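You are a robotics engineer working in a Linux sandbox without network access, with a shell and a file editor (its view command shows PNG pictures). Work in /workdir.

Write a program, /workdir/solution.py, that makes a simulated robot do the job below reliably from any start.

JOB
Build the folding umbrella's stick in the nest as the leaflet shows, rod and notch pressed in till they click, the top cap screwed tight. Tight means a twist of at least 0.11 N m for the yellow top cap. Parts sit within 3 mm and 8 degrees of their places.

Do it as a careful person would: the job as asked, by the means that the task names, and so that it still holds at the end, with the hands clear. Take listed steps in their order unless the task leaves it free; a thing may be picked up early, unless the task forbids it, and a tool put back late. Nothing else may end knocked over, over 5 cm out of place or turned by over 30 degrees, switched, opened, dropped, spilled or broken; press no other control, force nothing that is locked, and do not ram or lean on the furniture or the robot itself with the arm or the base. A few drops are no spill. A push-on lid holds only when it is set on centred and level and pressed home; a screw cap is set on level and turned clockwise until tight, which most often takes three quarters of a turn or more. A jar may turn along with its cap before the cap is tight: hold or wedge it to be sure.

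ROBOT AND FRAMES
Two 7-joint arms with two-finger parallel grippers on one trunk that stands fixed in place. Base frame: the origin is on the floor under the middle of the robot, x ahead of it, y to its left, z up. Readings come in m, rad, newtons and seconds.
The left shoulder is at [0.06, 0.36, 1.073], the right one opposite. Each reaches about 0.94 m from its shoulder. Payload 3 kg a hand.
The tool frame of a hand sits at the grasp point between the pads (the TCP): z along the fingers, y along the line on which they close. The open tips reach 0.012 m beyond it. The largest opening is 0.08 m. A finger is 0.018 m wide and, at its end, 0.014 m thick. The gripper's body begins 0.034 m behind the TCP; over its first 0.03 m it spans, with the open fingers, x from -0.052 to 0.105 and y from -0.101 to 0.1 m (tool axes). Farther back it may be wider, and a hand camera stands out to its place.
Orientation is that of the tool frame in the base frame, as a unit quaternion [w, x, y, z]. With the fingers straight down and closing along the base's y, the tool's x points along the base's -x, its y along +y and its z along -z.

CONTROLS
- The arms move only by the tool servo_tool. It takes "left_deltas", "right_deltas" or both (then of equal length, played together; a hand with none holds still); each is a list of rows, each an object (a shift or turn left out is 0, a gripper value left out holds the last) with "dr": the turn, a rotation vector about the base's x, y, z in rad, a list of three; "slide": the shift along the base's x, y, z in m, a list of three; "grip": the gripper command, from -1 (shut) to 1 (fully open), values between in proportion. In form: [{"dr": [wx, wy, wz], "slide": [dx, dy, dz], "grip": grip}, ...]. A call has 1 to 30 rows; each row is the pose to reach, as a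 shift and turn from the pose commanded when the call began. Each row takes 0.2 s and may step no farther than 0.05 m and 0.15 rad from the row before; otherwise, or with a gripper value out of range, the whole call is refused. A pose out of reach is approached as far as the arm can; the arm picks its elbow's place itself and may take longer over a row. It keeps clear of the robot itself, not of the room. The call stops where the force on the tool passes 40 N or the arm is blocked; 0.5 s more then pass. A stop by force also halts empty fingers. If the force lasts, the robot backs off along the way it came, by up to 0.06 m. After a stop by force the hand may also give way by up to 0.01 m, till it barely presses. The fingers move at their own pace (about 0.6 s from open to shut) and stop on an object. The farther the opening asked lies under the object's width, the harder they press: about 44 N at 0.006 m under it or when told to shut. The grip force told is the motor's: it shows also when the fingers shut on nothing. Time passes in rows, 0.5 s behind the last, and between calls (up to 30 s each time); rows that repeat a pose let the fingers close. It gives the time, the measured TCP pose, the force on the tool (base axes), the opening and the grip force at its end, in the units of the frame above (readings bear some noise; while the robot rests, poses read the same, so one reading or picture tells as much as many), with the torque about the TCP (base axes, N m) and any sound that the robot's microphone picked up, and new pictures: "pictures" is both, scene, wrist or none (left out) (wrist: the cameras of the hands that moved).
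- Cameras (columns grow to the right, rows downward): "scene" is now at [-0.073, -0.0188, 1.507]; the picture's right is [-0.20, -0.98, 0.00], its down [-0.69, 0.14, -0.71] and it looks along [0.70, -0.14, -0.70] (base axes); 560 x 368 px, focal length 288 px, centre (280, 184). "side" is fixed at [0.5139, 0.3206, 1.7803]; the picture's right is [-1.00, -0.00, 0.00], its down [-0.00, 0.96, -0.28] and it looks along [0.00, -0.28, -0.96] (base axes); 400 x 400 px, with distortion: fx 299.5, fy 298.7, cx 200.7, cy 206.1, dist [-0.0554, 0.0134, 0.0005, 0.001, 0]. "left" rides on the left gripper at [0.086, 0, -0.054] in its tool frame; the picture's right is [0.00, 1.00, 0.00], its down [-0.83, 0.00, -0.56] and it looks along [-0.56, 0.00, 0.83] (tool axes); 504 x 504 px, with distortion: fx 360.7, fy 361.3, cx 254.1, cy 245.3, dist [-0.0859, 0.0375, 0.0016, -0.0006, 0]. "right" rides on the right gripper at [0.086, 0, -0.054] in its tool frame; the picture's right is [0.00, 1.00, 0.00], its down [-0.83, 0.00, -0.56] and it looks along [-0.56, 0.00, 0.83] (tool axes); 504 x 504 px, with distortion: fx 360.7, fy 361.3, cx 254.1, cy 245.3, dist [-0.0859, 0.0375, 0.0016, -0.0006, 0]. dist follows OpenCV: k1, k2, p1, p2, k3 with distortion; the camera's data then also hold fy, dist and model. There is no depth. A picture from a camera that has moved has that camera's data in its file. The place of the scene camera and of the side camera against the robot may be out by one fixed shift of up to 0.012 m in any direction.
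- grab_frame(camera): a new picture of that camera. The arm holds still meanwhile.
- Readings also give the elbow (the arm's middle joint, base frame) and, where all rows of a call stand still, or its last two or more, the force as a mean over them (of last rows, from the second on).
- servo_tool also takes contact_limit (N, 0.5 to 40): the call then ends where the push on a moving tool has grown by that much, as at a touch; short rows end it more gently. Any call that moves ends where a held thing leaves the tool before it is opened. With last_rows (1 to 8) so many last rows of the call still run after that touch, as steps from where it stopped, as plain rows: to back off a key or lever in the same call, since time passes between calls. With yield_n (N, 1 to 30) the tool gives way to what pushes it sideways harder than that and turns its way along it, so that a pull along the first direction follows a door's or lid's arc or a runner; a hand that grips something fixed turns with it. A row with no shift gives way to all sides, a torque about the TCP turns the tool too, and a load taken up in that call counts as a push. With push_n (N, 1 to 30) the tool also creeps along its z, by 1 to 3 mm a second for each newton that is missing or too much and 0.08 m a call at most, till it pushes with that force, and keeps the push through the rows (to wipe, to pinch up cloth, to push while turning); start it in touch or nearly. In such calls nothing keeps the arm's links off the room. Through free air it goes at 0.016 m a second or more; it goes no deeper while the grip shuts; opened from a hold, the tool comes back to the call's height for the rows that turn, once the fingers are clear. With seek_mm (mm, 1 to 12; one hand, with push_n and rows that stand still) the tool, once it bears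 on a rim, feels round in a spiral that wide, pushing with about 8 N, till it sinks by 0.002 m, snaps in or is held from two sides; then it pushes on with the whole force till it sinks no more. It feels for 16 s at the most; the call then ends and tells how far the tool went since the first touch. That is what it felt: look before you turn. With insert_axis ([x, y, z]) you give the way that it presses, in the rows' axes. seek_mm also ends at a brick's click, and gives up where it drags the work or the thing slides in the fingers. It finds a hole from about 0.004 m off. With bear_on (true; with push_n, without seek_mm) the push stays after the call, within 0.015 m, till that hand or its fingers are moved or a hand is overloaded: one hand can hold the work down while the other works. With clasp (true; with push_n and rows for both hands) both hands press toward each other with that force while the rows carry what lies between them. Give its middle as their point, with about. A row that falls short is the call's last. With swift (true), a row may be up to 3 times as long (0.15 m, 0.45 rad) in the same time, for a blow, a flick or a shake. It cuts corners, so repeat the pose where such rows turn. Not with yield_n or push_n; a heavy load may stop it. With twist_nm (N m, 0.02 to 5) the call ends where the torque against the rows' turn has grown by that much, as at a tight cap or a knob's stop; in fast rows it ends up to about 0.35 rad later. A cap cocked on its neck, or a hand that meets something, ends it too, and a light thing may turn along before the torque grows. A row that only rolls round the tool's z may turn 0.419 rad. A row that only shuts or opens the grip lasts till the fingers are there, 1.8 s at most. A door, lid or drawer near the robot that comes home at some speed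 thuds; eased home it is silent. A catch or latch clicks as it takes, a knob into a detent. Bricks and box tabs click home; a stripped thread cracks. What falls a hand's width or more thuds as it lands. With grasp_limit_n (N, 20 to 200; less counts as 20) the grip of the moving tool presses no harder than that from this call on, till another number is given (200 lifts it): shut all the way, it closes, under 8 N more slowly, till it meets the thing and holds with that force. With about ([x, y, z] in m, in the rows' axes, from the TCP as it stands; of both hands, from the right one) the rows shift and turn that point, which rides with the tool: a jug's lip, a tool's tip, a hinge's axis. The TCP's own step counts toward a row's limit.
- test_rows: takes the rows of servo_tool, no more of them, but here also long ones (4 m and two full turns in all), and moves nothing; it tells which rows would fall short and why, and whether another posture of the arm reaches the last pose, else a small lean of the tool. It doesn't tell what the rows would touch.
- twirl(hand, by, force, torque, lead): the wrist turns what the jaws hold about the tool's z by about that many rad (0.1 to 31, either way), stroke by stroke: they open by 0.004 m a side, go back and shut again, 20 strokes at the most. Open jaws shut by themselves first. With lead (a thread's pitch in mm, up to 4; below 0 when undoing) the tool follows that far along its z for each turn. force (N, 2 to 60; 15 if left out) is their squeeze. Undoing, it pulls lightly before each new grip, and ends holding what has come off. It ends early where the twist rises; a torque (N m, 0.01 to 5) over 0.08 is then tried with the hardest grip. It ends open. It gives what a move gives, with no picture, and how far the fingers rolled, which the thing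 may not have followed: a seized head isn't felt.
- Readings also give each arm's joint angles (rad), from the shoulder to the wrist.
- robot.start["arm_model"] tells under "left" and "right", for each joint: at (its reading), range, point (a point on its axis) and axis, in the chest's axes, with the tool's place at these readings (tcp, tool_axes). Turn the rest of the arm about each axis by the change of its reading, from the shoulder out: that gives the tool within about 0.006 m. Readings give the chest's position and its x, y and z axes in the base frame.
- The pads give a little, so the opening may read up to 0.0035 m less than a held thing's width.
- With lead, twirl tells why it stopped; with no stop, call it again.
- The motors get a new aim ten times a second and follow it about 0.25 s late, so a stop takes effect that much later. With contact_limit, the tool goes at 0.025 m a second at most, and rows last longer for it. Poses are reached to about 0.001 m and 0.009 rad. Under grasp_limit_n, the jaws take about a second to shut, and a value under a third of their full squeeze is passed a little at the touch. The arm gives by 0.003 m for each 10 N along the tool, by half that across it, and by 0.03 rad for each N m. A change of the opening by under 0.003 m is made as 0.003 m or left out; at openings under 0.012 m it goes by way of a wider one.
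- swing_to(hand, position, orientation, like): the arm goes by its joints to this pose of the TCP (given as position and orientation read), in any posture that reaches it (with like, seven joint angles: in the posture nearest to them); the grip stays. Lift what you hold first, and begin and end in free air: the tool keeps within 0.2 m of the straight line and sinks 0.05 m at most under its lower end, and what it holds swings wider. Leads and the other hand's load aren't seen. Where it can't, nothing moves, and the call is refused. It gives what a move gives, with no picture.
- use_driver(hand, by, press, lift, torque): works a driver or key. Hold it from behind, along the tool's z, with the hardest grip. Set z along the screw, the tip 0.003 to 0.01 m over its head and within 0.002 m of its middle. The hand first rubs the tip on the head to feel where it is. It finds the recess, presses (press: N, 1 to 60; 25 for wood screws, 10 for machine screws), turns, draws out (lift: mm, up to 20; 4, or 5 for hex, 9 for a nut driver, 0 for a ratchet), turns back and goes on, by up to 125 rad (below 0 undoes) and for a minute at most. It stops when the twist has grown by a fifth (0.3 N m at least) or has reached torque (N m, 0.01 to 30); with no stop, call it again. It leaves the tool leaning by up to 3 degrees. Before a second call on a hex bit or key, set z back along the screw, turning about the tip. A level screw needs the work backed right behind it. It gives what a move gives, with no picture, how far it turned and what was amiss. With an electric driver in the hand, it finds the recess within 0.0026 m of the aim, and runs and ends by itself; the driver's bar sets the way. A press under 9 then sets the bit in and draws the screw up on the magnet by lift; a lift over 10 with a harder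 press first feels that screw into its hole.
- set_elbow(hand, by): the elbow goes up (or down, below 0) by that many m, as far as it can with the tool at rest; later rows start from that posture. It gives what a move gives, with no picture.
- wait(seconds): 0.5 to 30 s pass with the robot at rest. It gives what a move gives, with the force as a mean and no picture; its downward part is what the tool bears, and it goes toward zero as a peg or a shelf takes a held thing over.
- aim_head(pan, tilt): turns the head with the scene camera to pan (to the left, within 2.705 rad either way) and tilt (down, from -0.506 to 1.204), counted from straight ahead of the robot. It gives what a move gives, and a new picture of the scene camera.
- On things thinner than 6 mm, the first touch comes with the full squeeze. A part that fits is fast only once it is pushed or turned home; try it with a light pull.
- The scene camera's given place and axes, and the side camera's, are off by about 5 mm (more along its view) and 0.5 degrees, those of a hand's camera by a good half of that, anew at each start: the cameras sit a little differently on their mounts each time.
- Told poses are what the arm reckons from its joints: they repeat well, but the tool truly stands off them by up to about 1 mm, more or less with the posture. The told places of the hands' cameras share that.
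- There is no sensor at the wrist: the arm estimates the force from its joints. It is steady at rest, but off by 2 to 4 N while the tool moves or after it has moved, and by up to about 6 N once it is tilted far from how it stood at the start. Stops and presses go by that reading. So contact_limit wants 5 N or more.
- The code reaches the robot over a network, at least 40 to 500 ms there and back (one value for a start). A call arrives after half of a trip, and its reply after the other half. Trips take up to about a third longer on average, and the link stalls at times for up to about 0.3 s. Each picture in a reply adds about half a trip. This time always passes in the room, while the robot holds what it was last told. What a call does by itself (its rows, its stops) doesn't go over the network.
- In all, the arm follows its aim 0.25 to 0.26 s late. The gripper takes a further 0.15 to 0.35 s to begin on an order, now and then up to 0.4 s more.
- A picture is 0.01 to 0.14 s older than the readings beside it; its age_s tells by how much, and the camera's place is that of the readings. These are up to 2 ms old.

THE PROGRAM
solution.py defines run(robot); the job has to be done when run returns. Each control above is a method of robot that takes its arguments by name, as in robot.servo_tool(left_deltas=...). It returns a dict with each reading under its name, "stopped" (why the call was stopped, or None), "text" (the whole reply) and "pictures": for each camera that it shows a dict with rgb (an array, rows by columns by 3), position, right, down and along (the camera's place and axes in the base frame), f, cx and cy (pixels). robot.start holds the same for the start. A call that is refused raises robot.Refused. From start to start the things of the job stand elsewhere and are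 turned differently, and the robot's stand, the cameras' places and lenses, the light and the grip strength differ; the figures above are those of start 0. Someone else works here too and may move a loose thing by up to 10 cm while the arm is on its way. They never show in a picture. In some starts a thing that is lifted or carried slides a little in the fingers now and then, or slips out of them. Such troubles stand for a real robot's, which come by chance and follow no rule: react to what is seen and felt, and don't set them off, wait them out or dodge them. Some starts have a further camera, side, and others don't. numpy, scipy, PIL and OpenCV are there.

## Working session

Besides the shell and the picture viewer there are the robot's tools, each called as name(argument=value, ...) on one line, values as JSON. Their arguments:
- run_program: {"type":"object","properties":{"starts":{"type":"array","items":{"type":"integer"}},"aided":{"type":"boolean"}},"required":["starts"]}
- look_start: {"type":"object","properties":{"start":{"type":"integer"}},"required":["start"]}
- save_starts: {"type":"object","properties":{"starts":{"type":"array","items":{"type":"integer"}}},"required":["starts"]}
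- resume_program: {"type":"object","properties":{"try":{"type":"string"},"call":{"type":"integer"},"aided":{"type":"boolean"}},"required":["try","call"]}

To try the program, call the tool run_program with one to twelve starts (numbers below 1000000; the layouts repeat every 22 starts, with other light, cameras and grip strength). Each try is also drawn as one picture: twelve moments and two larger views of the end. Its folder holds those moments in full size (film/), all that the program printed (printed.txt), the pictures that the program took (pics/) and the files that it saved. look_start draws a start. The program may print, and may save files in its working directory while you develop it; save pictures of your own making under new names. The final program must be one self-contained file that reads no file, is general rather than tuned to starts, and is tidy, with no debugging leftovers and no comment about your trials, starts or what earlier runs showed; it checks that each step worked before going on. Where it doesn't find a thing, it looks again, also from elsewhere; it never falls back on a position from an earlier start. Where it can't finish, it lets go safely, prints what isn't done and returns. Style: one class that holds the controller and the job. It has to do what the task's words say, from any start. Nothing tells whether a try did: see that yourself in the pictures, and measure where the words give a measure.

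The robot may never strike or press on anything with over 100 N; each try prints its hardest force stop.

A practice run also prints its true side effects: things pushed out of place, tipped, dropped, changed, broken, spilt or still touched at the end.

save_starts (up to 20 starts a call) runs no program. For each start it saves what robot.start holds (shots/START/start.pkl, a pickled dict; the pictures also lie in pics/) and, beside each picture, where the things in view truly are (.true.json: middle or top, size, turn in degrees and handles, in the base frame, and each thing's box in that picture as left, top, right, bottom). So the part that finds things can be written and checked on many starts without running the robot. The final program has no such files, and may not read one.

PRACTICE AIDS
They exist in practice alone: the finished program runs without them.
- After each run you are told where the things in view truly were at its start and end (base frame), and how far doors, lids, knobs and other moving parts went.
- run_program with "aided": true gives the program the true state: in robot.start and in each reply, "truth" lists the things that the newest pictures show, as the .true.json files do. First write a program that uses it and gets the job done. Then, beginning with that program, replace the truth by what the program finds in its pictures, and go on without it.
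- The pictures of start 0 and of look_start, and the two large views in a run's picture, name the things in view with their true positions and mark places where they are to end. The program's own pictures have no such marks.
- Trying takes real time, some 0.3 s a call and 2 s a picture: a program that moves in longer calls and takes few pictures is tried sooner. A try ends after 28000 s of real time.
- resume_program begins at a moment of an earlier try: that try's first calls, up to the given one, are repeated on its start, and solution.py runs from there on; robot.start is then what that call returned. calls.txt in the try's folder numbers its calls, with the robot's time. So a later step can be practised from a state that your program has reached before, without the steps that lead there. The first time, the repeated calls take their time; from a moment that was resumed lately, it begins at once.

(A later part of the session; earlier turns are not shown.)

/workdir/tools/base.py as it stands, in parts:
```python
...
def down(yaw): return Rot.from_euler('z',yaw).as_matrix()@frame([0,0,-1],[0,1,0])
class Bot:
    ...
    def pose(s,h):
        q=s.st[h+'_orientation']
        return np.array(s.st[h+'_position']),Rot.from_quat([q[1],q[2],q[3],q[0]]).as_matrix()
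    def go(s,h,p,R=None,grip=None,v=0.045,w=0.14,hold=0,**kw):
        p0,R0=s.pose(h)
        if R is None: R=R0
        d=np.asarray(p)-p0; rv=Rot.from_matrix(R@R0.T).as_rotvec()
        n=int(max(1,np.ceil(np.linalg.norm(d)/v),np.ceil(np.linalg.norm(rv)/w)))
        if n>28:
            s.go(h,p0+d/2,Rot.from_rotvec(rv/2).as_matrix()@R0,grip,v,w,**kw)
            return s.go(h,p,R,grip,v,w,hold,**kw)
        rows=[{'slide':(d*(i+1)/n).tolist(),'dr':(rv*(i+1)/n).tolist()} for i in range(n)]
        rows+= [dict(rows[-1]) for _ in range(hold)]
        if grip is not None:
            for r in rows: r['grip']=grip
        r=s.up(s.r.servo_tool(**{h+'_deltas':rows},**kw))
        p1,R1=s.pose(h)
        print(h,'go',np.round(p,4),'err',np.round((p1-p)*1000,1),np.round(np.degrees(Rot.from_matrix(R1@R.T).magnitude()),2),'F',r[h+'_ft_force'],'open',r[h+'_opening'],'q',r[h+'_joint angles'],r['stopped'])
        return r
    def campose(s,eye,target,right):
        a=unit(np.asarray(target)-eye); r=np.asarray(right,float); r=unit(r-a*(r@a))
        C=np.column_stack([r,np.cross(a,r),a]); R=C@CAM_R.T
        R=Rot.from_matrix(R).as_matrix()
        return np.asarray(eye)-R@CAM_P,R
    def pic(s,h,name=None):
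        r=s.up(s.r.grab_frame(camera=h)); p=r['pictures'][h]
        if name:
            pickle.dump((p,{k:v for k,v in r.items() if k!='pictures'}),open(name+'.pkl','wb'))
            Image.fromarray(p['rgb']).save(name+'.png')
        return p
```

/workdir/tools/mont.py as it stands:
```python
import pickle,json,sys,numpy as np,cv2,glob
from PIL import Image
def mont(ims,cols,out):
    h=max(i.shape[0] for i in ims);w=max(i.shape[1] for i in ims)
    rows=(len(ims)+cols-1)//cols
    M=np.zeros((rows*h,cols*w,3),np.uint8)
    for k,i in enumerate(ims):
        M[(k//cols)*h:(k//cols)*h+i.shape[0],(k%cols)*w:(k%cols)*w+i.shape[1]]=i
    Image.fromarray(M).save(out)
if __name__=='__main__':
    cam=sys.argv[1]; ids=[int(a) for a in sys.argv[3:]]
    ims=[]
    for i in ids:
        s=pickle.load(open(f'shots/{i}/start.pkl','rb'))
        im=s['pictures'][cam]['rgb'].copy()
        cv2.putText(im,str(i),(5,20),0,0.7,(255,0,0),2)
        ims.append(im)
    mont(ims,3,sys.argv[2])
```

run_program(starts=[0,3,6], aided=true)

```text
start 0: the program ran to its end; ended at 41 s after 33 calls; force stops 0; side effects: none; picture: runs/004_start0/film.png
truly, at the start (base frame, m): yellow handle middle [0.574, -0.312, 0.743], turned 70.0 degrees; silver tube middle [0.76, -0.156, 0.784], turned -95.0 degrees; black tube middle [0.754, -0.215, 0.787], turned -95.0 degrees; blue runner middle [0.692, -0.278, 0.75], turned -107.0 degrees; white rosette middle [0.677, -0.209, 0.744], turned -95.0 degrees; thin inner rod middle [0.765, -0.096, 0.792], turned -95.0 degrees; grey notch middle [0.729, -0.353, 0.735], turned -63.0 degrees; yellow top cap middle [0.563, -0.159, 0.728], turned 45.0 degrees; handle nest middle [0.72, 0.03, 0.736], turned -90.0 degrees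; stick leaflet middle [0.689, 0.355, 0.853], turned -84.0 degrees; stick parts board middle [0.717, -0.182, 0.737], turned -95.0 degrees; stretcher middle [0.828, 0.189, 0.721], turned to 0.0 degrees (shut 0.0, open 165.0)
truly, at the end (base frame, m): yellow handle middle [0.574, -0.312, 0.743], turned 70.0 degrees; silver tube middle [0.76, -0.156, 0.784], turned -95.0 degrees; black tube middle [0.754, -0.215, 0.787], turned -95.0 degrees; blue runner middle [0.692, -0.278, 0.75], turned -107.0 degrees; white rosette middle [0.677, -0.209, 0.744], turned -95.0 degrees; thin inner rod middle [0.765, -0.096, 0.792], turned -95.0 degrees; grey notch middle [0.729, -0.353, 0.735], turned -63.0 degrees; yellow top cap middle [0.563, -0.159, 0.728], turned 45.0 degrees; stick parts board middle [0.717, -0.182, 0.737], turned -95.0 degrees; handle of the blue end nippers middle [0.854, -0.243, 0.725], turned to 15.0 degrees (shut 0.0, open 15.0); blue end nippers middle [0.872, -0.25, 0.725], turned -118.0 degrees; single notch middle [0.905, -0.07, 0.726], turned -60.0 degrees; handle nest middle [0.72, 0.03, 0.736], turned -90.0 degrees; yellow tub middle [1.02, -0.32, 0.753], turned -90.0 degrees; green tub middle [1.02, -0.19, 0.753], turned -90.0 degrees; single runner middle [0.95, -0.07, 0.742], turned -50.0 degrees
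truly, parts that move: stretcher turns from 0 (shut) to 165 (open) degrees: 0 at the start, 0 to 0 on the way, 0 at the end; handle of the blue end nippers turns from 0 (shut) to 15 (open) degrees: 15 at the start, 15 to 15 on the way, 15 at the end; spare end of the long tie wire turns from -130 (shut) to 130 (open) degrees: 0 at the start, 0 to 0 on the way, 0 at the end; spare end of the long tie wire turns from -130 (shut) to 130 (open) degrees: 0 at the start, 0 to 0 on the way, 0 at the end; spare end of the long tie wire turns from -130 (shut) to 130 (open) degrees: 0 at the start, 0 to 0 on the way, 0 at the end; spare end of the long tie wire turns from -130 (shut) to 130 (open) degrees: 0 at the start, 0 to 0 on the way, 0 at the end; spare end of the long tie wire turns from -130 (shut) to 130 (open) degrees: 0 at the start, 0 to 0 on the way, 0 at the end; desk fan vanes turns from 0 (shut) to 180 (open) degrees: 0 at the start, 0 to 0 on the way, 0 at the end
.312   0.8127] err [0.3 1.  0.3] 0.19 F [-0.8, -2.2, 0.3] open 0.08 q [-0.009, 0.363, 0.087, 2.412, -0.138, 0.272, 0.202] None
right go [ 0.5705 -0.3162  0.8127] err [ 0.   0.2 -0.1] 0.26 F [-0.2, 0.2, 0.8] open 0.08 q [-0.337, 0.398, 0.368, 2.388, -0.216, 0.321, -0.67] None
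right go [ 0.5705 -0.316   0.95  ] err [-0.6 -0.6 -0.1] 0.16 F [1.2, -2.3, -0.4] open 0.08 q [-0.456, 0.045, 0.527, 2.386, 0.075, 0.646, -0.86] None
right go [ 0.5931 -0.159   0.95  ] err [-0.   0.1  0.5] 0.34 F [0.9, -0.9, 0.5] open 0.08 q [-0.138, 0.489, 0.527, 1.745, -0.086, 1.368, 0.426] None
right go [ 0.5931 -0.159   0.7911] err [-0.2  0.2 -0.4] 0.23 F [0.4, -1.1, 0.5] open 0.08 q [-0.068, 0.749, 0.433, 1.777, -0.178, 1.08, 0.435] None
right go [ 0.5575 -0.159   0.7977] err [0.5 0.2 0.5] 0.33 F [1.1, -2.2, 1.3] open 0.08 q [0.054, 0.473, 0.279, 2.292, -0.499, 0.33, 0.763] None
right go [ 0.5595 -0.1632  0.7977] err [ 0.3 -0.3 -0.3] 0.17 F [0.9, -2.2, -1.4] open 0.08 q [-0.232, 0.538, 0.525, 2.278, -0.593, 0.365, -0.101] None
right go [ 0.5598 -0.1635  0.95  ] err [-0.4  0.1 -0.2] 0.1 F [1.9, -0.4, 0.6] open 0.08 q [-0.557, 0.162, 0.922, 2.313, -0.136, 0.648, -0.414] None
right go [ 0.7591 -0.353   0.95  ] err [ 0.1 -0.1 -0.2] 0.36 F [-0.2, -1.7, 1.0] open 0.08 q [-0.178, 1.04, 0.428, 0.766, -0.316, 1.808, 0.119] None
right go [ 0.7591 -0.353   0.7981] err [-0.6 -0.3 -0.3] 0.24 F [-0.3, -2.2, -0.9] open 0.08 q [-0.171, 1.203, 0.374, 0.857, -0.332, 1.557, 0.124] None
right go [ 0.7235 -0.353   0.8047] err [0.8 0.2 0.9] 0.01 F [1.8, -1.3, 1.3] open 0.08 q [-0.401, 0.75, 0.433, 1.805, -0.517, 0.593, 0.337] None
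right go [ 0.7255 -0.3572  0.8047] err [-0.2 -0.6 -0.2] 0.15 F [-1.0, -1.4, -0.8] open 0.08 q [-0.6, 0.848, 0.646, 1.761, -0.635, 0.688, -0.518] None
right go [ 0.7253 -0.3578  0.95  ] err [0.  0.2 0.5] 0.19 F [-0.6, -0.8, 1.1] open 0.08 q [-0.726, 0.613, 0.826, 1.773, -0.466, 0.908, -0.599] None
right go [ 0.7221 -0.278   0.95  ] err [-0.1  0.7 -0.3] 0.24 F [1.1, -2.3, 0.2] open 0.08 q [-0.234, 0.873, 0.565, 1.133, -0.323, 1.658, 0.29] None
right go [ 0.7135 -0.278   0.8624] err [-0.3 -0.4 -0.2] 0.37 F [-1.4, -1.5, -0.8] open 0.08 q [-0.271, 0.946, 0.571, 1.257, -0.37, 1.485, 0.305] None
right go [ 0.6544 -0.278   0.8581] err [0.3 0.3 0.7] 0.5 F [-0.2, -3.8, 3.2] open 0.08 q [-0.44, 0.515, 0.572, 2.086, -0.545, 0.571, 0.513] None
right go [ 0.6678 -0.3068  0.8581] err [ 0.1  0.2 -0.1] 0.5 F [-0.1, -1.5, 1.9] open 0.08 q [-0.691, 0.646, 0.785, 2.011, -0.6, 0.674, -0.422] None

start 3: the program ran to its end; ended at 46 s after 33 calls; force stops 0; side effects: none; picture: runs/004_start3/film.png
truly, at the start (base frame, m): yellow handle middle [0.563, -0.039, 0.743], turned 91.0 degrees; silver tube middle [0.679, -0.177, 0.784], turned -90.0 degrees; black tube middle [0.679, -0.237, 0.787], turned -90.0 degrees; blue runner middle [0.653, -0.377, 0.738], turned -52.0 degrees; white rosette middle [0.601, -0.237, 0.744], turned -90.0 degrees; thin inner rod middle [0.679, -0.117, 0.792], turned -90.0 degrees; grey notch middle [0.638, -0.049, 0.732], turned 93.0 degrees; yellow top cap middle [0.687, -0.071, 0.734], turned -147.0 degrees; handle nest middle [0.67, 0.03, 0.736], turned -90.0 degrees; stick parts board middle [0.639, -0.207, 0.737], turned -90.0 degrees; stick leaflet middle [0.634, 0.351, 0.853], turned -88.0 degrees; handle of the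 blue end nippers middle [0.804, -0.243, 0.725], turned to 15.0 degrees (shut 0.0, open 15.0); blue end nippers middle [0.822, -0.25, 0.725], turned -118.0 degrees
truly, at the end (base frame, m): yellow handle middle [0.537, 0.046, 0.743], turned 90.0 degrees; silver tube middle [0.658, -0.175, 0.784], turned -84.0 degrees; black tube middle [0.664, -0.235, 0.787], turned -84.0 degrees; blue runner middle [0.653, -0.377, 0.738], turned -52.0 degrees; white rosette middle [0.586, -0.243, 0.744], turned -84.0 degrees; thin inner rod middle [0.655, -0.117, 0.792], turned -98.0 degrees; grey notch middle [0.638, -0.049, 0.732], turned 93.0 degrees; yellow top cap middle [0.694, -0.08, 0.734], turned -124.0 degrees; stick parts board middle [0.621, -0.209, 0.737], turned -84.0 degrees; handle of the blue end nippers middle [0.804, -0.243, 0.725], turned to 15.0 degrees (shut 0.0, open 15.0); blue end nippers middle [0.822, -0.25, 0.725], turned -118.0 degrees; yellow tub middle [0.97, -0.32, 0.753], turned -90.0 degrees; stick leaflet middle [0.634, 0.351, 0.853], turned -88.0 degrees; green tub middle [0.97, -0.19, 0.753], turned -90.0 degrees; single notch middle [0.855, -0.07, 0.726], turned -60.0 degrees; single runner middle [0.9, -0.07, 0.742], turned -50.0 degrees
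truly, parts that move: handle of the blue end nippers turns from 0 (shut) to 15 (open) degrees: 15 at the start, 15 to 15 on the way, 15 at the end; stretcher turns from 0 (shut) to 165 (open) degrees: 0 at the start, 0 to 0 on the way, 0 at the end; stretcher turns from 0 (shut) to 165 (open) degrees: 0 at the start, 0 to 0 on the way, 0 at the end; stretcher turns from 0 (shut) to 165 (open) degrees: 0 at the start, 0 to 0 on the way, 0 at the end; spare end of the long tie wire turns from -130 (shut) to 130 (open) degrees: 0 at the start, 0 to 0 on the way, 0 at the end; spare end of the long tie wire turns from -130 (shut) to 130 (open) degrees: 0 at the start, 0 to 0 on the way, 0 at the end; spare end of the long tie wire turns from -130 (shut) to 130 (open) degrees: 0 at the start, 0 to 0 on the way, 0 at the end; long tie wire turns from -130 (shut) to 130 (open) degrees: 0 at the start, 0 to 0 on the way, 0 at the end
 0.2 -0.8  0.4] 0.42 F [2.3, -1.5, 1.6] open 0.0799 q [0.49, 0.52, 0.077, 2.11, -0.213, 0.442, 0.74] None
right go [ 0.5595 -0.0432  0.8127] err [-0.3  0.2 -0. ] 0.5 F [0.4, -0.6, -0.1] open 0.0799 q [0.218, 0.545, 0.319, 2.121, -0.318, 0.417, -0.098] None
right go [ 0.5592 -0.043   0.95  ] err [-0.2  0.1 -0.2] 0.11 F [0.1, -0.5, -0.9] open 0.0799 q [0.117, 0.26, 0.452, 2.126, -0.129, 0.684, -0.22] None
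right go [ 0.7171 -0.071   0.95  ] err [-3.4  1.  -0.7] 1.68 F [2.3, -0.9, 0.0] open 0.0799 q [0.286, 1.107, 0.239, 0.614, -0.047, 1.815, 0.407] None
right go [ 0.7085 -0.071   0.8464] err [-0.2 -0.3  0.3] 0.36 F [1.5, -1.3, 0.6] open 0.0799 q [0.269, 1.138, 0.225, 0.822, -0.04, 1.592, 0.417] None
right go [ 0.6494 -0.071   0.8421] err [0.7 0.  1. ] 0.17 F [0.6, -1.0, 1.7] open 0.0799 q [0.298, 0.604, 0.169, 1.864, -0.244, 0.602, 0.63] None
right go [ 0.6628 -0.0998  0.8421] err [-0.8 -0.4 -0.3] 0.3 F [0.5, -2.4, -0.6] open 0.0799 q [0.03, 0.639, 0.389, 1.866, -0.321, 0.609, -0.274] None
right go [ 0.662  -0.1002  0.95  ] err [ 0.1  0.4 -0.5] 0.16 F [1.2, -0.2, -0.9] open 0.0799 q [-0.026, 0.452, 0.466, 1.854, -0.213, 0.798, -0.337] None
right go [ 0.6681 -0.049   0.95  ] err [-0.9  0.1  0.6] 0.26 F [1.1, -1.1, 0.2] open 0.0799 q [0.232, 0.852, 0.316, 1.091, -0.042, 1.606, 0.501] None
right go [ 0.6595 -0.049   0.8444] err [ 1.  -0.3 -1.4] 0.25 F [2.2, -1.5, 0.4] open 0.0799 q [0.234, 0.946, 0.295, 1.206, -0.051, 1.4, 0.475] None
right go [ 0.6004 -0.049   0.8401] err [-0.6  0.1  0.9] 0.47 F [1.3, -1.5, 0.1] open 0.0799 q [0.311, 0.534, 0.216, 2.0, -0.305, 0.548, 0.742] None
right go [ 0.6138 -0.0778  0.8401] err [ 0.2 -0.1  0.5] 0.34 F [0.4, -0.4, 3.0] open 0.0799 q [0.026, 0.571, 0.438, 2.007, -0.367, 0.541, -0.171] None
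right go [ 0.614  -0.0779  0.95  ] err [ 0.  -0.1 -1.1] 0.22 F [0.3, 0.2, -0.3] open 0.0799 q [-0.056, 0.367, 0.545, 2.0, -0.216, 0.74, -0.265] None
right go [ 0.6831 -0.377   0.95  ] err [0.2 1.1 0.7] 0.39 F [3.0, -0.6, 0.1] open 0.0799 q [-0.222, 0.639, 0.264, 1.431, -0.148, 1.524, 0.068] None
right go [ 0.6831 -0.377   0.8011] err [-0.3 -0.4  0.5] 0.26 F [1.8, -1.3, -0.4] open 0.0799 q [-0.201, 0.846, 0.222, 1.48, -0.178, 1.262, 0.075] None
right go [ 0.6475 -0.377   0.8077] err [ 0.6 -0.6 -0.7] 0.16 F [1.9, -1.8, 0.1] open 0.0799 q [-0.253, 0.534, 0.202, 2.131, -0.251, 0.4, 0.147] None
right go [ 0.6495 -0.3812  0.8077] err [-0.2 -0.2  0.4] 0.26 F [1.6, 0.2, 1.3] open 0.0799 q [-0.546, 0.597, 0.475, 2.093, -0.384, 0.482, -0.681] None

start 6: the program ran to its end; ended at 45 s after 33 calls; force stops 0; side effects: none; picture: runs/004_start6/film.png
truly, at the start (base frame, m): yellow handle middle [0.572, -0.307, 0.743], turned 18.0 degrees; silver tube middle [0.73, -0.17, 0.784], turned -90.0 degrees; black tube middle [0.73, -0.23, 0.787], turned -90.0 degrees; blue runner middle [0.661, -0.151, 0.75], turned 54.0 degrees; white rosette middle [0.652, -0.23, 0.744], turned -90.0 degrees; thin inner rod middle [0.73, -0.11, 0.792], turned -90.0 degrees; grey notch middle [0.651, -0.023, 0.735], turned 124.0 degrees; yellow top cap middle [0.793, -0.175, 0.728], turned 42.0 degrees; handle nest middle [0.72, 0.03, 0.736], turned -90.0 degrees; stick leaflet middle [0.675, 0.367, 0.853], turned -90.0 degrees; stretcher middle [0.828, 0.189, 0.721], turned to 0.0 degrees (shut 0.0, open 165.0); stick parts board middle [0.69, -0.2, 0.737], turned -90.0 degrees; stretcher middle [0.846, 0.185, 0.721], turned to 0.0 degrees (shut 0.0, open 165.0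); stretcher middle [0.862, 0.181, 0.721], turned to 0.0 degrees (shut 0.0, open 165.0); stretcher middle [0.88, 0.189, 0.721], turned to 0.0 degrees (shut 0.0, open 165.0); stretcher middle [0.896, 0.185, 0.721], turned to 0.0 degrees (shut 0.0, open 165.0)
truly, at the end (base frame, m): yellow handle middle [0.572, -0.307, 0.743], turned 18.0 degrees; silver tube middle [0.728, -0.177, 0.784], turned -93.0 degrees; black tube middle [0.727, -0.238, 0.787], turned -91.0 degrees; blue runner middle [0.66, -0.157, 0.75], turned 53.0 degrees; white rosette middle [0.649, -0.236, 0.744], turned -91.0 degrees; thin inner rod middle [0.729, -0.118, 0.792], turned -91.0 degrees; grey notch middle [0.651, -0.023, 0.735], turned 124.0 degrees; yellow top cap middle [0.793, -0.175, 0.728], turned 42.0 degrees; stick parts board middle [0.688, -0.207, 0.737], turned -91.0 degrees; spare end of the long tie wire middle [0.827, -0.146, 0.72], turned to 0.0 degrees (shut -130.0, open 130.0); spare end of the long tie wire middle [0.827, -0.111, 0.72], turned -89.0 degrees; spare end of the long tie wire middle [0.847, -0.146, 0.72], turned to 0.0 degrees (shut -130.0, open 130.0); handle nest middle [0.72, 0.03, 0.736], turned -90.0 degrees; handle of the blue end nippers middle [0.854, -0.243, 0.725], turned to 15.0 degrees (shut 0.0, open 15.0); blue end nippers middle [0.872, -0.25, 0.725], turned -118.0 degrees; single notch middle [0.905, -0.07, 0.726], turned -60.0 degrees
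truly, parts that move: stretcher turns from 0 (shut) to 165 (open) degrees: 0 at the start, 0 to 0 on the way, 0 at the end; stretcher turns from 0 (shut) to 165 (open) degrees: 0 at the start, 0 to 0 on the way, 0 at the end; stretcher turns from 0 (shut) to 165 (open) degrees: 0 at the start, 0 to 0 on the way, 0 at the end; stretcher turns from 0 (shut) to 165 (open) degrees: 0 at the start, 0 to 0 on the way, 0 at the end; stretcher turns from 0 (shut) to 165 (open) degrees: 0 at the start, 0 to 0 on the way, 0 at the end; handle of the blue end nippers turns from 0 (shut) to 15 (open) degrees: 15 at the start, 15 to 15 on the way, 15 at the end; spare end of the long tie wire turns from -130 (shut) to 130 (open) degrees: 0 at the start, 0 to 0 on the way, 0 at the end; spare end of the long tie wire turns from -130 (shut) to 130 (open) degrees: 0 at the start, 0 to 0 on the way, 0 at the end
2] 0.24 F [1.5, -0.7, -0.3] open 0.0799 q [0.093, 0.358, 0.007, 2.424, -0.049, 0.257, 0.147] None
right go [ 0.5685 -0.3112  0.8127] err [0.  0.7 0.1] 0.29 F [0.6, -0.1, -0.4] open 0.0799 q [-0.246, 0.384, 0.304, 2.395, -0.124, 0.316, -0.728] None
right go [ 0.5685 -0.3105  0.95  ] err [ 0.1 -0.9 -0.7] 0.15 F [1.0, -1.3, -1.9] open 0.0799 q [-0.332, 0.042, 0.414, 2.388, 0.089, 0.649, -0.862] None
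right go [ 0.8231 -0.175   0.95  ] err [-50.6 -26.2   0.3] 11.38 F [0.0, -0.5, 0.1] open 0.0799 q [0.145, 1.19, 0.229, 0.449, -0.154, 1.834, 0.072] None
right go [ 0.8145 -0.175   0.8404] err [-42.3 -26.2 107.4] 11.33 F [0.6, -0.8, 0.4] open 0.0799 q [0.143, 1.189, 0.229, 0.457, -0.152, 1.829, 0.072] None
right go [ 0.7554 -0.175   0.8361] err [-0.4  0.2  0.7] 0.11 F [0.2, -0.6, -0.1] open 0.0799 q [0.166, 0.773, 0.117, 1.569, -0.166, 0.714, 0.367] None
right go [ 0.7688 -0.2038  0.8361] err [ 0.4 -0.1 -0.4] 0.3 F [0.9, 0.6, 1.4] open 0.0799 q [-0.061, 0.831, 0.328, 1.511, -0.258, 0.764, -0.529] None
right go [ 0.7692 -0.2039  0.95  ] err [-0.1 -0.4 -1. ] 0.11 F [0.8, 0.1, 0.2] open 0.0799 q [-0.087, 0.66, 0.37, 1.497, -0.202, 0.949, -0.552] None
right go [ 0.6811 -0.023   0.95  ] err [0.3 0.7 1.2] 0.26 F [1.2, -1.9, 0.1] open 0.0799 q [0.319, 0.995, 0.267, 0.822, -0.024, 1.717, 0.513] None
right go [ 0.6725 -0.023   0.8474] err [-0.2 -0.3 -0.6] 0.37 F [0.2, 0.0, -0.6] open 0.0799 q [0.305, 1.031, 0.255, 1.026, -0.026, 1.475, 0.485] None
right go [ 0.6455 -0.023   0.8047] err [0.1 0.5 0.3] 0.36 F [-0.6, -0.8, 0.5] open 0.0799 q [0.407, 0.724, 0.129, 1.761, -0.229, 0.585, 0.684] None
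right go [ 0.6268 -0.0518  0.8431] err [ 0.1 -0.6 -0.4] 0.35 F [1.1, -1.1, 0.1] open 0.0799 q [0.105, 0.613, 0.4, 1.913, -0.339, 0.586, -0.173] None
right go [ 0.6269 -0.0524  0.95  ] err [-0.1 -0.1 -0.3] 0.15 F [2.0, -0.9, -1.3] open 0.0799 q [0.044, 0.422, 0.482, 1.902, -0.223, 0.777, -0.243] None
right go [ 0.6911 -0.151   0.95  ] err [-0.6  0.6  1.2] 0.31 F [0.4, 0.3, 0.5] open 0.0799 q [0.103, 0.785, 0.279, 1.19, -0.054, 1.592, 0.351] None
right go [ 0.6825 -0.151   0.8624] err [ 0.7 -0.5 -0.8] 0.42 F [1.2, -0.8, -0.8] open 0.0799 q [0.108, 0.855, 0.258, 1.304, -0.068, 1.408, 0.349] None
right go [ 0.6234 -0.151   0.8581] err [0.  0.2 0.4] 0.17 F [-0.2, 0.6, 0.4] open 0.0799 q [0.127, 0.447, 0.227, 2.096, -0.262, 0.529, 0.552] None
right go [ 0.6368 -0.1798  0.8581] err [ 0.4  0.2 -0.4] 0.39 F [0.9, -1.1, 0.3] open 0.0799 q [-0.157, 0.497, 0.45, 2.068, -0.288, 0.562, -0.398] None
```

```bash
cd /workdir; python3 -c "
import sys; sys.path.insert(0,'tools')
from mont import *
for st in [0,3,6]:
  ims=[]
  for k in range(3):
    for n in ['handle','cap','notch','runner']:
      i=np.array(Image.open(f'runs/004_start{st}/{n}{k}.png').rotate(180))[259-80:259+80,250-80:250+80]
      ims.append(cv2.resize(i,None,fx=2.4,fy=2.4,interpolation=cv2.INTER_CUBIC))
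  mont(ims,4,f'v/s{st}.png')
"
```

```text
(no output)
```

View /workdir/v/s0.png

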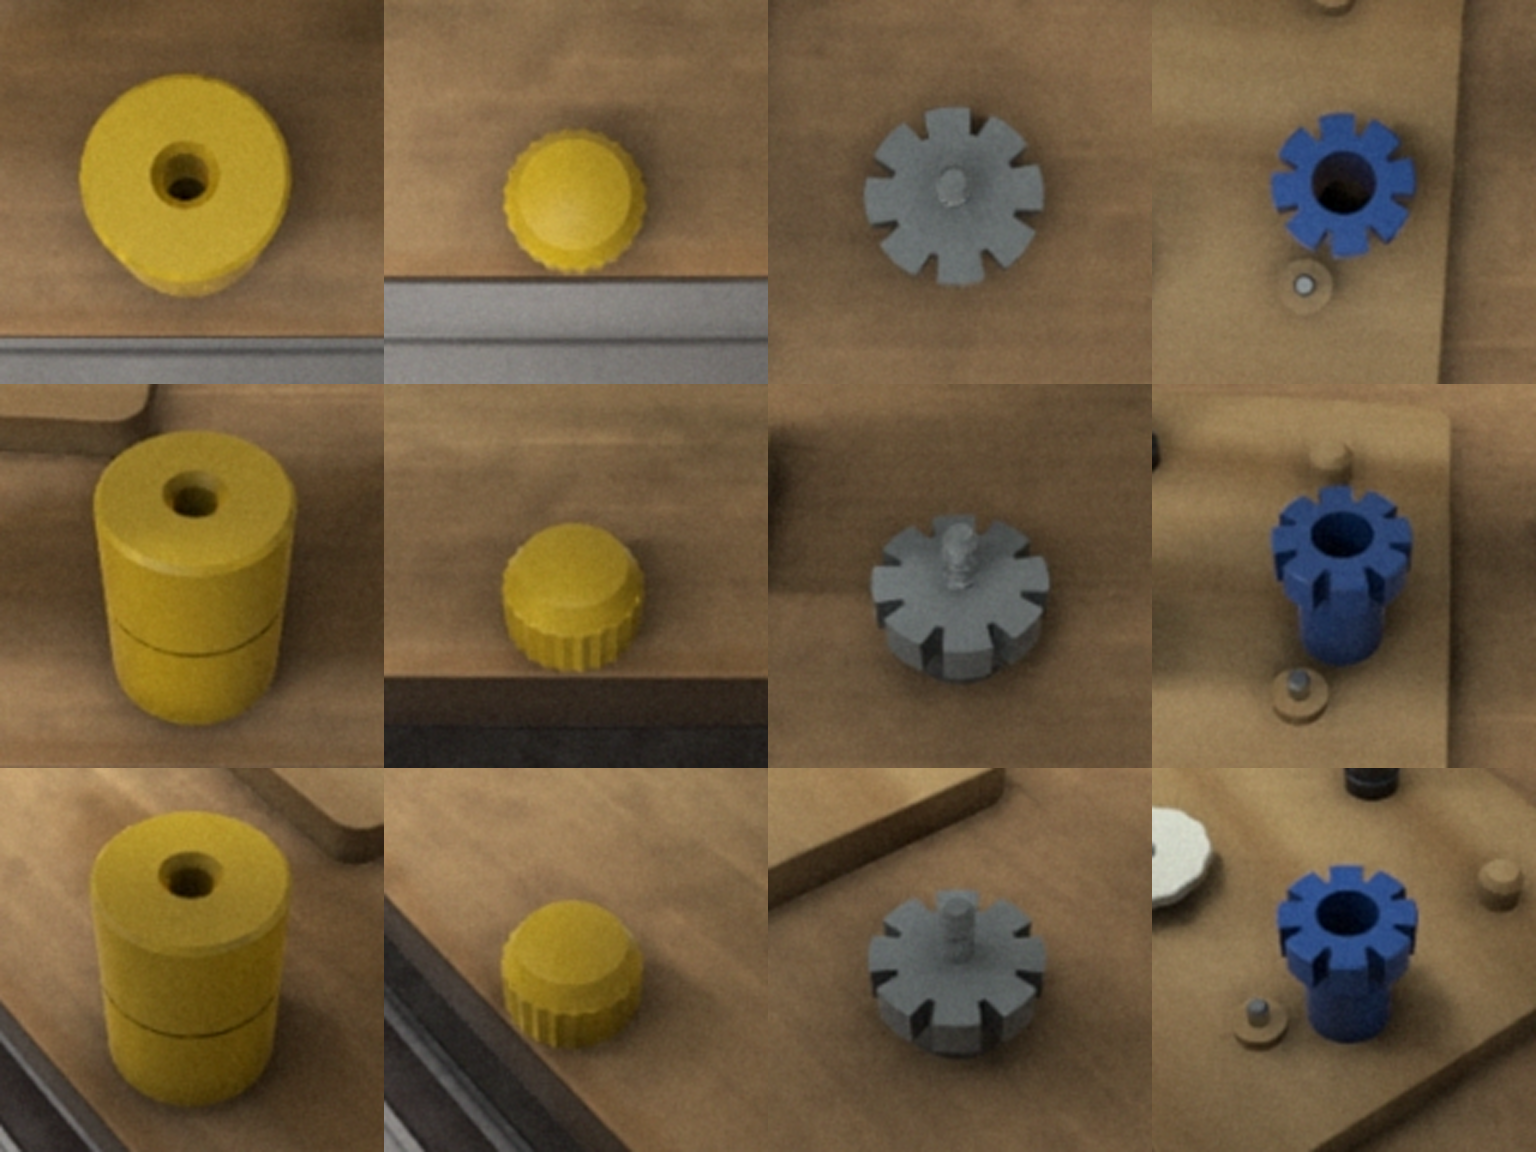

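View /workdir/v/s3.png

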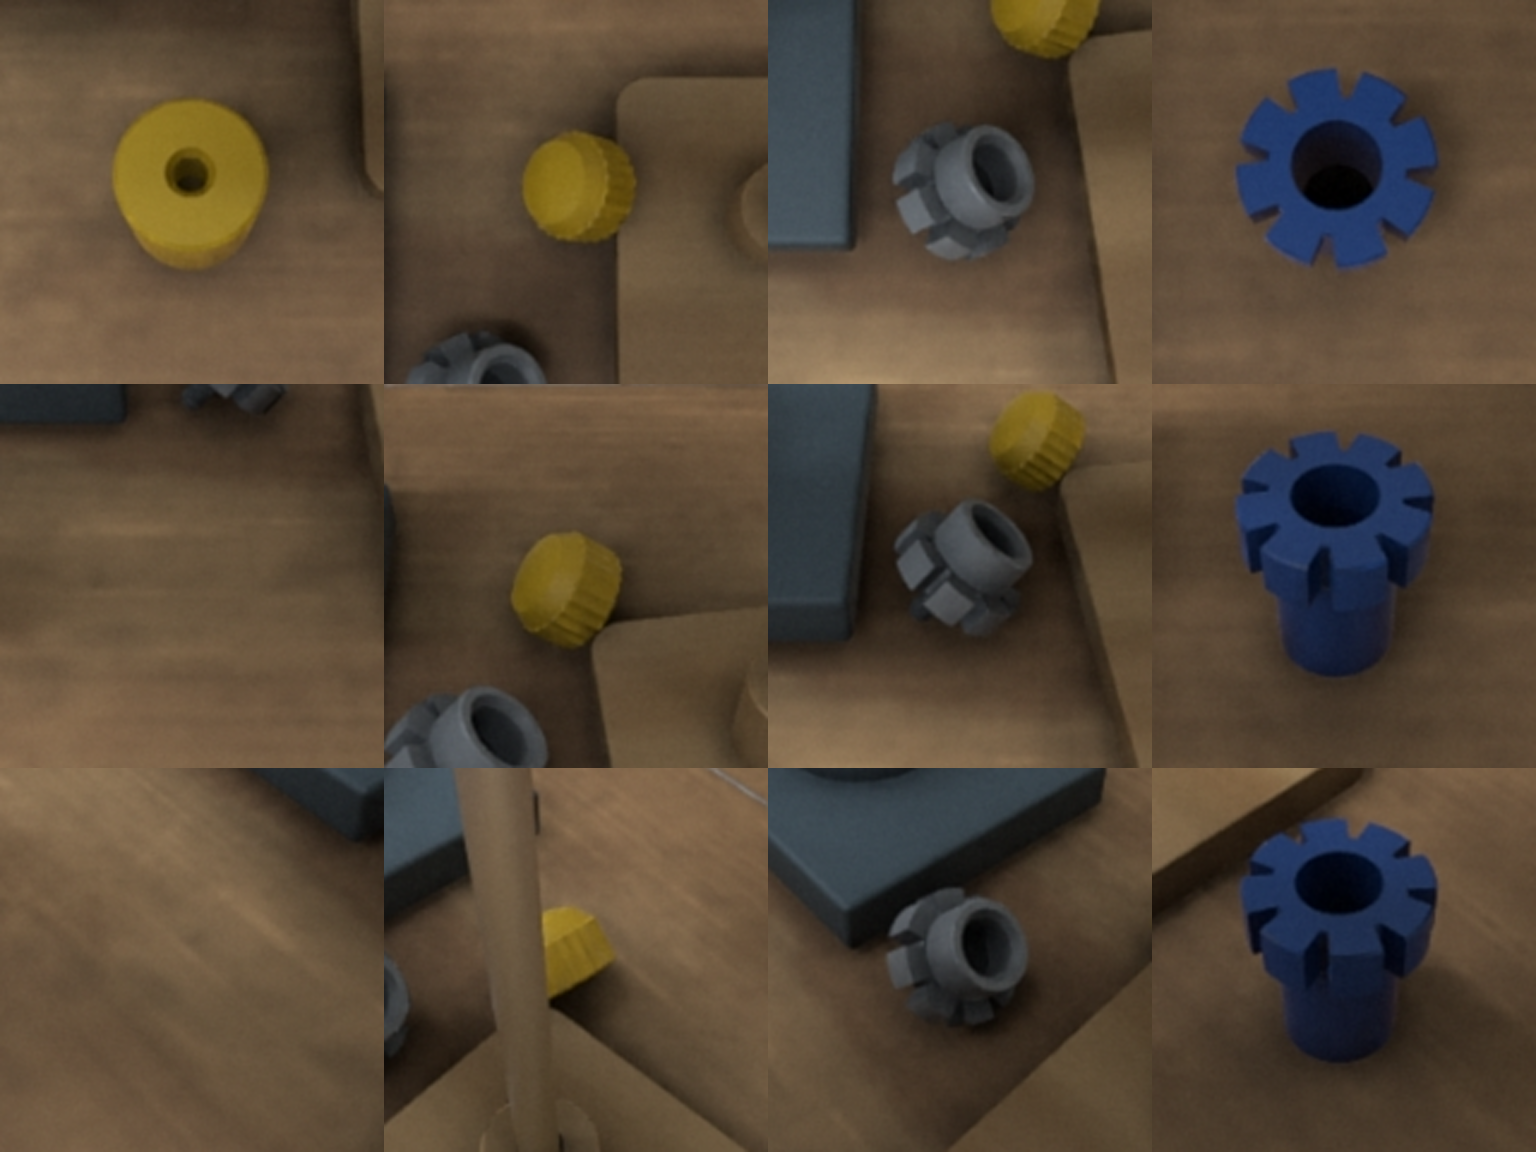

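```bash
cd /workdir; sed -i "s/        print(h,'go'/        log(h,'go'/" tools/base.py; cat >> tools/base.py <<'E'
_L=open('log.txt','w')
def log(*a):
    print(*a,file=_L,flush=True)
E
cat tools/base.py > solution.py; cat >> solution.py <<'E'
def view(b,h,c,el,az,d,name,hz=0.97):
    el,az=np.radians([el,az]); c=np.array(c,float)
    a=np.array([np.cos(el)*np.cos(az),np.cos(el)*np.sin(az),-np.sin(el)])
    p,R=b.campose(c-a*d,c,[-np.sin(az),np.cos(az),0])
    p0,_=b.pose(h)
    if hz:
        b.go(h,[p0[0],p0[1],max(hz,p0[2])]); b.go(h,[p[0],p[1],max(hz,p[2])],R)
    b.go(h,p,R,hold=1); b.pic(h,name)
def run(robot):
    b=Bot(robot)
    b.go('left',[0.40,0.35,1.1])
    view(b,'right',[0.765,-0.096,0.79],25,0,0.2,'rod0')
    view(b,'right',[0.76,-0.156,0.79],25,0,0.2,'silver0')
    view(b,'right',[0.754,-0.215,0.79],25,0,0.2,'black0')
    view(b,'right',[0.765,-0.096,0.852],60,0,0.13,'rod1')
    view(b,'right',[0.76,-0.156,0.836],60,0,0.135,'silver1')
    view(b,'right',[0.754,-0.215,0.842],60,0,0.13,'black1')
    view(b,'right',[0.677,-0.209,0.744],40,0,0.15,'ros0')
    view(b,'right',[0.70,-0.182,0.732],70,0,0.3,'board0')
    view(b,'right',[0.72,0.03,0.745],45,30,0.17,'nest0')
    view(b,'right',[0.72,0.03,0.745],65,60,0.16,'nest1')
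    b.go('right',[0.6,-0.1,1.0],down(0))
    b.go('right',[0.5,-0.25,1.0],down(0))
    # left hand as subject
    b.go('left',[0.45,0.15,1.05],down(0))
    el=0
    p,R=b.campose(np.array([0.45,-0.2,1.12]),[0.45,0.15,1.12],[-1,0,0])
    b.go('right',p,R,hold=1); b.pic('right','hand0')
    b.go('left',[0.45,0.15,1.05],down(np.pi/2),hold=1); b.pic('right','hand1')
    b.go('left',[0.45,0.15,1.05],down(0),hold=1)
    b.go('left',[0.45,0.15,1.05],down(-np.pi/2),grip=-0.4,hold=3); b.pic('right','hand2')
    b.go('left',[0.45,0.0,1.11],down(-np.pi/2),hold=1); b.pic('right','hand3')
    b.go('left',[0.45,0.0,1.11],down(0),hold=1); b.pic('right','hand4')
E
```

```text
(no output)
```

run_program(starts=[0], aided=true)

```text
start 0: the program ran to its end; ended at 75 s after 55 calls; force stops 0; side effects: none; picture: runs/005_start0/film.png
truly, at the start (base frame, m): yellow handle middle [0.574, -0.312, 0.743], turned 70.0 degrees; silver tube middle [0.76, -0.156, 0.784], turned -95.0 degrees; black tube middle [0.754, -0.215, 0.787], turned -95.0 degrees; blue runner middle [0.692, -0.278, 0.75], turned -107.0 degrees; white rosette middle [0.677, -0.209, 0.744], turned -95.0 degrees; thin inner rod middle [0.765, -0.096, 0.792], turned -95.0 degrees; grey notch middle [0.729, -0.353, 0.735], turned -63.0 degrees; yellow top cap middle [0.563, -0.159, 0.728], turned 45.0 degrees; handle nest middle [0.72, 0.03, 0.736], turned -90.0 degrees; stick leaflet middle [0.689, 0.355, 0.853], turned -84.0 degrees; stick parts board middle [0.717, -0.182, 0.737], turned -95.0 degrees; stretcher middle [0.828, 0.189, 0.721], turned to 0.0 degrees (shut 0.0, open 165.0)
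truly, at the end (base frame, m): yellow handle middle [0.574, -0.312, 0.743], turned 70.0 degrees; silver tube middle [0.76, -0.156, 0.784], turned -95.0 degrees; black tube middle [0.754, -0.215, 0.787], turned -95.0 degrees; blue runner middle [0.692, -0.278, 0.75], turned -107.0 degrees; white rosette middle [0.677, -0.209, 0.744], turned -95.0 degrees; thin inner rod middle [0.765, -0.096, 0.792], turned -95.0 degrees; grey notch middle [0.729, -0.353, 0.735], turned -63.0 degrees; yellow top cap middle [0.563, -0.159, 0.728], turned 45.0 degrees
truly, parts that move: stretcher turns from 0 (shut) to 165 (open) degrees: 0 at the start, 0 to 0 on the way, 0 at the end; handle of the blue end nippers turns from 0 (shut) to 15 (open) degrees: 15 at the start, 15 to 15 on the way, 15 at the end; spare end of the long tie wire turns from -130 (shut) to 130 (open) degrees: 0 at the start, 0 to 0 on the way, 0 at the end; spare end of the long tie wire turns from -130 (shut) to 130 (open) degrees: 0 at the start, 0 to 0 on the way, 0 at the end; spare end of the long tie wire turns from -130 (shut) to 130 (open) degrees: 0 at the start, 0 to 0 on the way, 0 at the end; spare end of the long tie wire turns from -130 (shut) to 130 (open) degrees: 0 at the start, 0 to 0 on the way, 0 at the end; spare end of the long tie wire turns from -130 (shut) to 130 (open) degrees: 0 at the start, 0 to 0 on the way, 0 at the end; spare end of the long tie wire turns from -130 (shut) to 130 (open) degrees: 0 at the start, 0 to 0 on the way, 0 at the end
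```

```bash
cd /workdir; python3 -c "
import sys; sys.path.insert(0,'tools')
from mont import *
L=lambda n:np.array(Image.open(f'runs/005_start0/{n}.png').rotate(180))
mont([L(n) for n in ['rod0','silver0','black0','rod1','silver1','black1','ros0','board0','nest0']],3,'v/a.png')
mont([L(n) for n in ['hand0','hand1','hand2','hand3','hand4','nest1']],3,'v/b.png')
"; grep -c . runs/005_start0/log.txt; awk '{print}' runs/005_start0/log.txt | tail -8 | cut -c1-150
```

```text
40
right go [ 0.5  -0.25  1.  ] err [-0.1 -0.2  0.1] 0.26 F [-0.6, -1.5, 0.3] open 0.08 q [0.052, -0.19, 0.19, 2.48, 0.049, 0.845, 0.208] None
left go [0.45 0.15 1.05] err [ 0.1 -0.3 -0.3] 0.26 F [-0.9, 0.2, -1.3] open 0.08 q [0.398, -0.288, 0.094, 2.44, 0.028, 0.991, 0.471] None
right go [ 0.45   -0.1069  1.1606] err [-0.1 -1.8  0.9] 0.28 F [-1.0, -0.9, -0.6] open 0.08 q [0.705, -0.483, -0.347, 2.498, 0.97, 0.942, -1.749] None
left go [0.45 0.15 1.05] err [ 0.3 -0.1 -0.2] 0.11 F [0.7, -0.5, -0.8] open 0.08 q [0.187, -0.3, 0.295, 2.44, 0.101, 0.995, 1.984] None
left go [0.45 0.15 1.05] err [-0.1  0.1  0. ] 0.11 F [0.2, 0.3, -1.7] open 0.08 q [0.375, -0.293, 0.113, 2.443, 0.04, 0.99, 0.463] None
left go [0.45 0.15 1.05] err [0.  0.4 0.7] 0.34 F [0.8, 0.5, -1.7] open 0.0243 q [0.599, -0.29, -0.101, 2.44, -0.035, 0.993, -1.045] None
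left go [0.45 0.   1.11] err [-0.4 -0.4 -0.8] 0.14 F [-0.3, 1.6, -1.9] open 0.0243 q [0.695, -0.077, 0.051, 2.059, 0.003, 1.161, -0.831] None
left go [0.45 0.   1.11] err [ 0.5 -0.1  0.3] 0.28 F [0.8, -0.2, -0.3] open 0.0243 q [0.621, -0.079, 0.12, 2.058, 0.005, 1.159, 0.742] None
```

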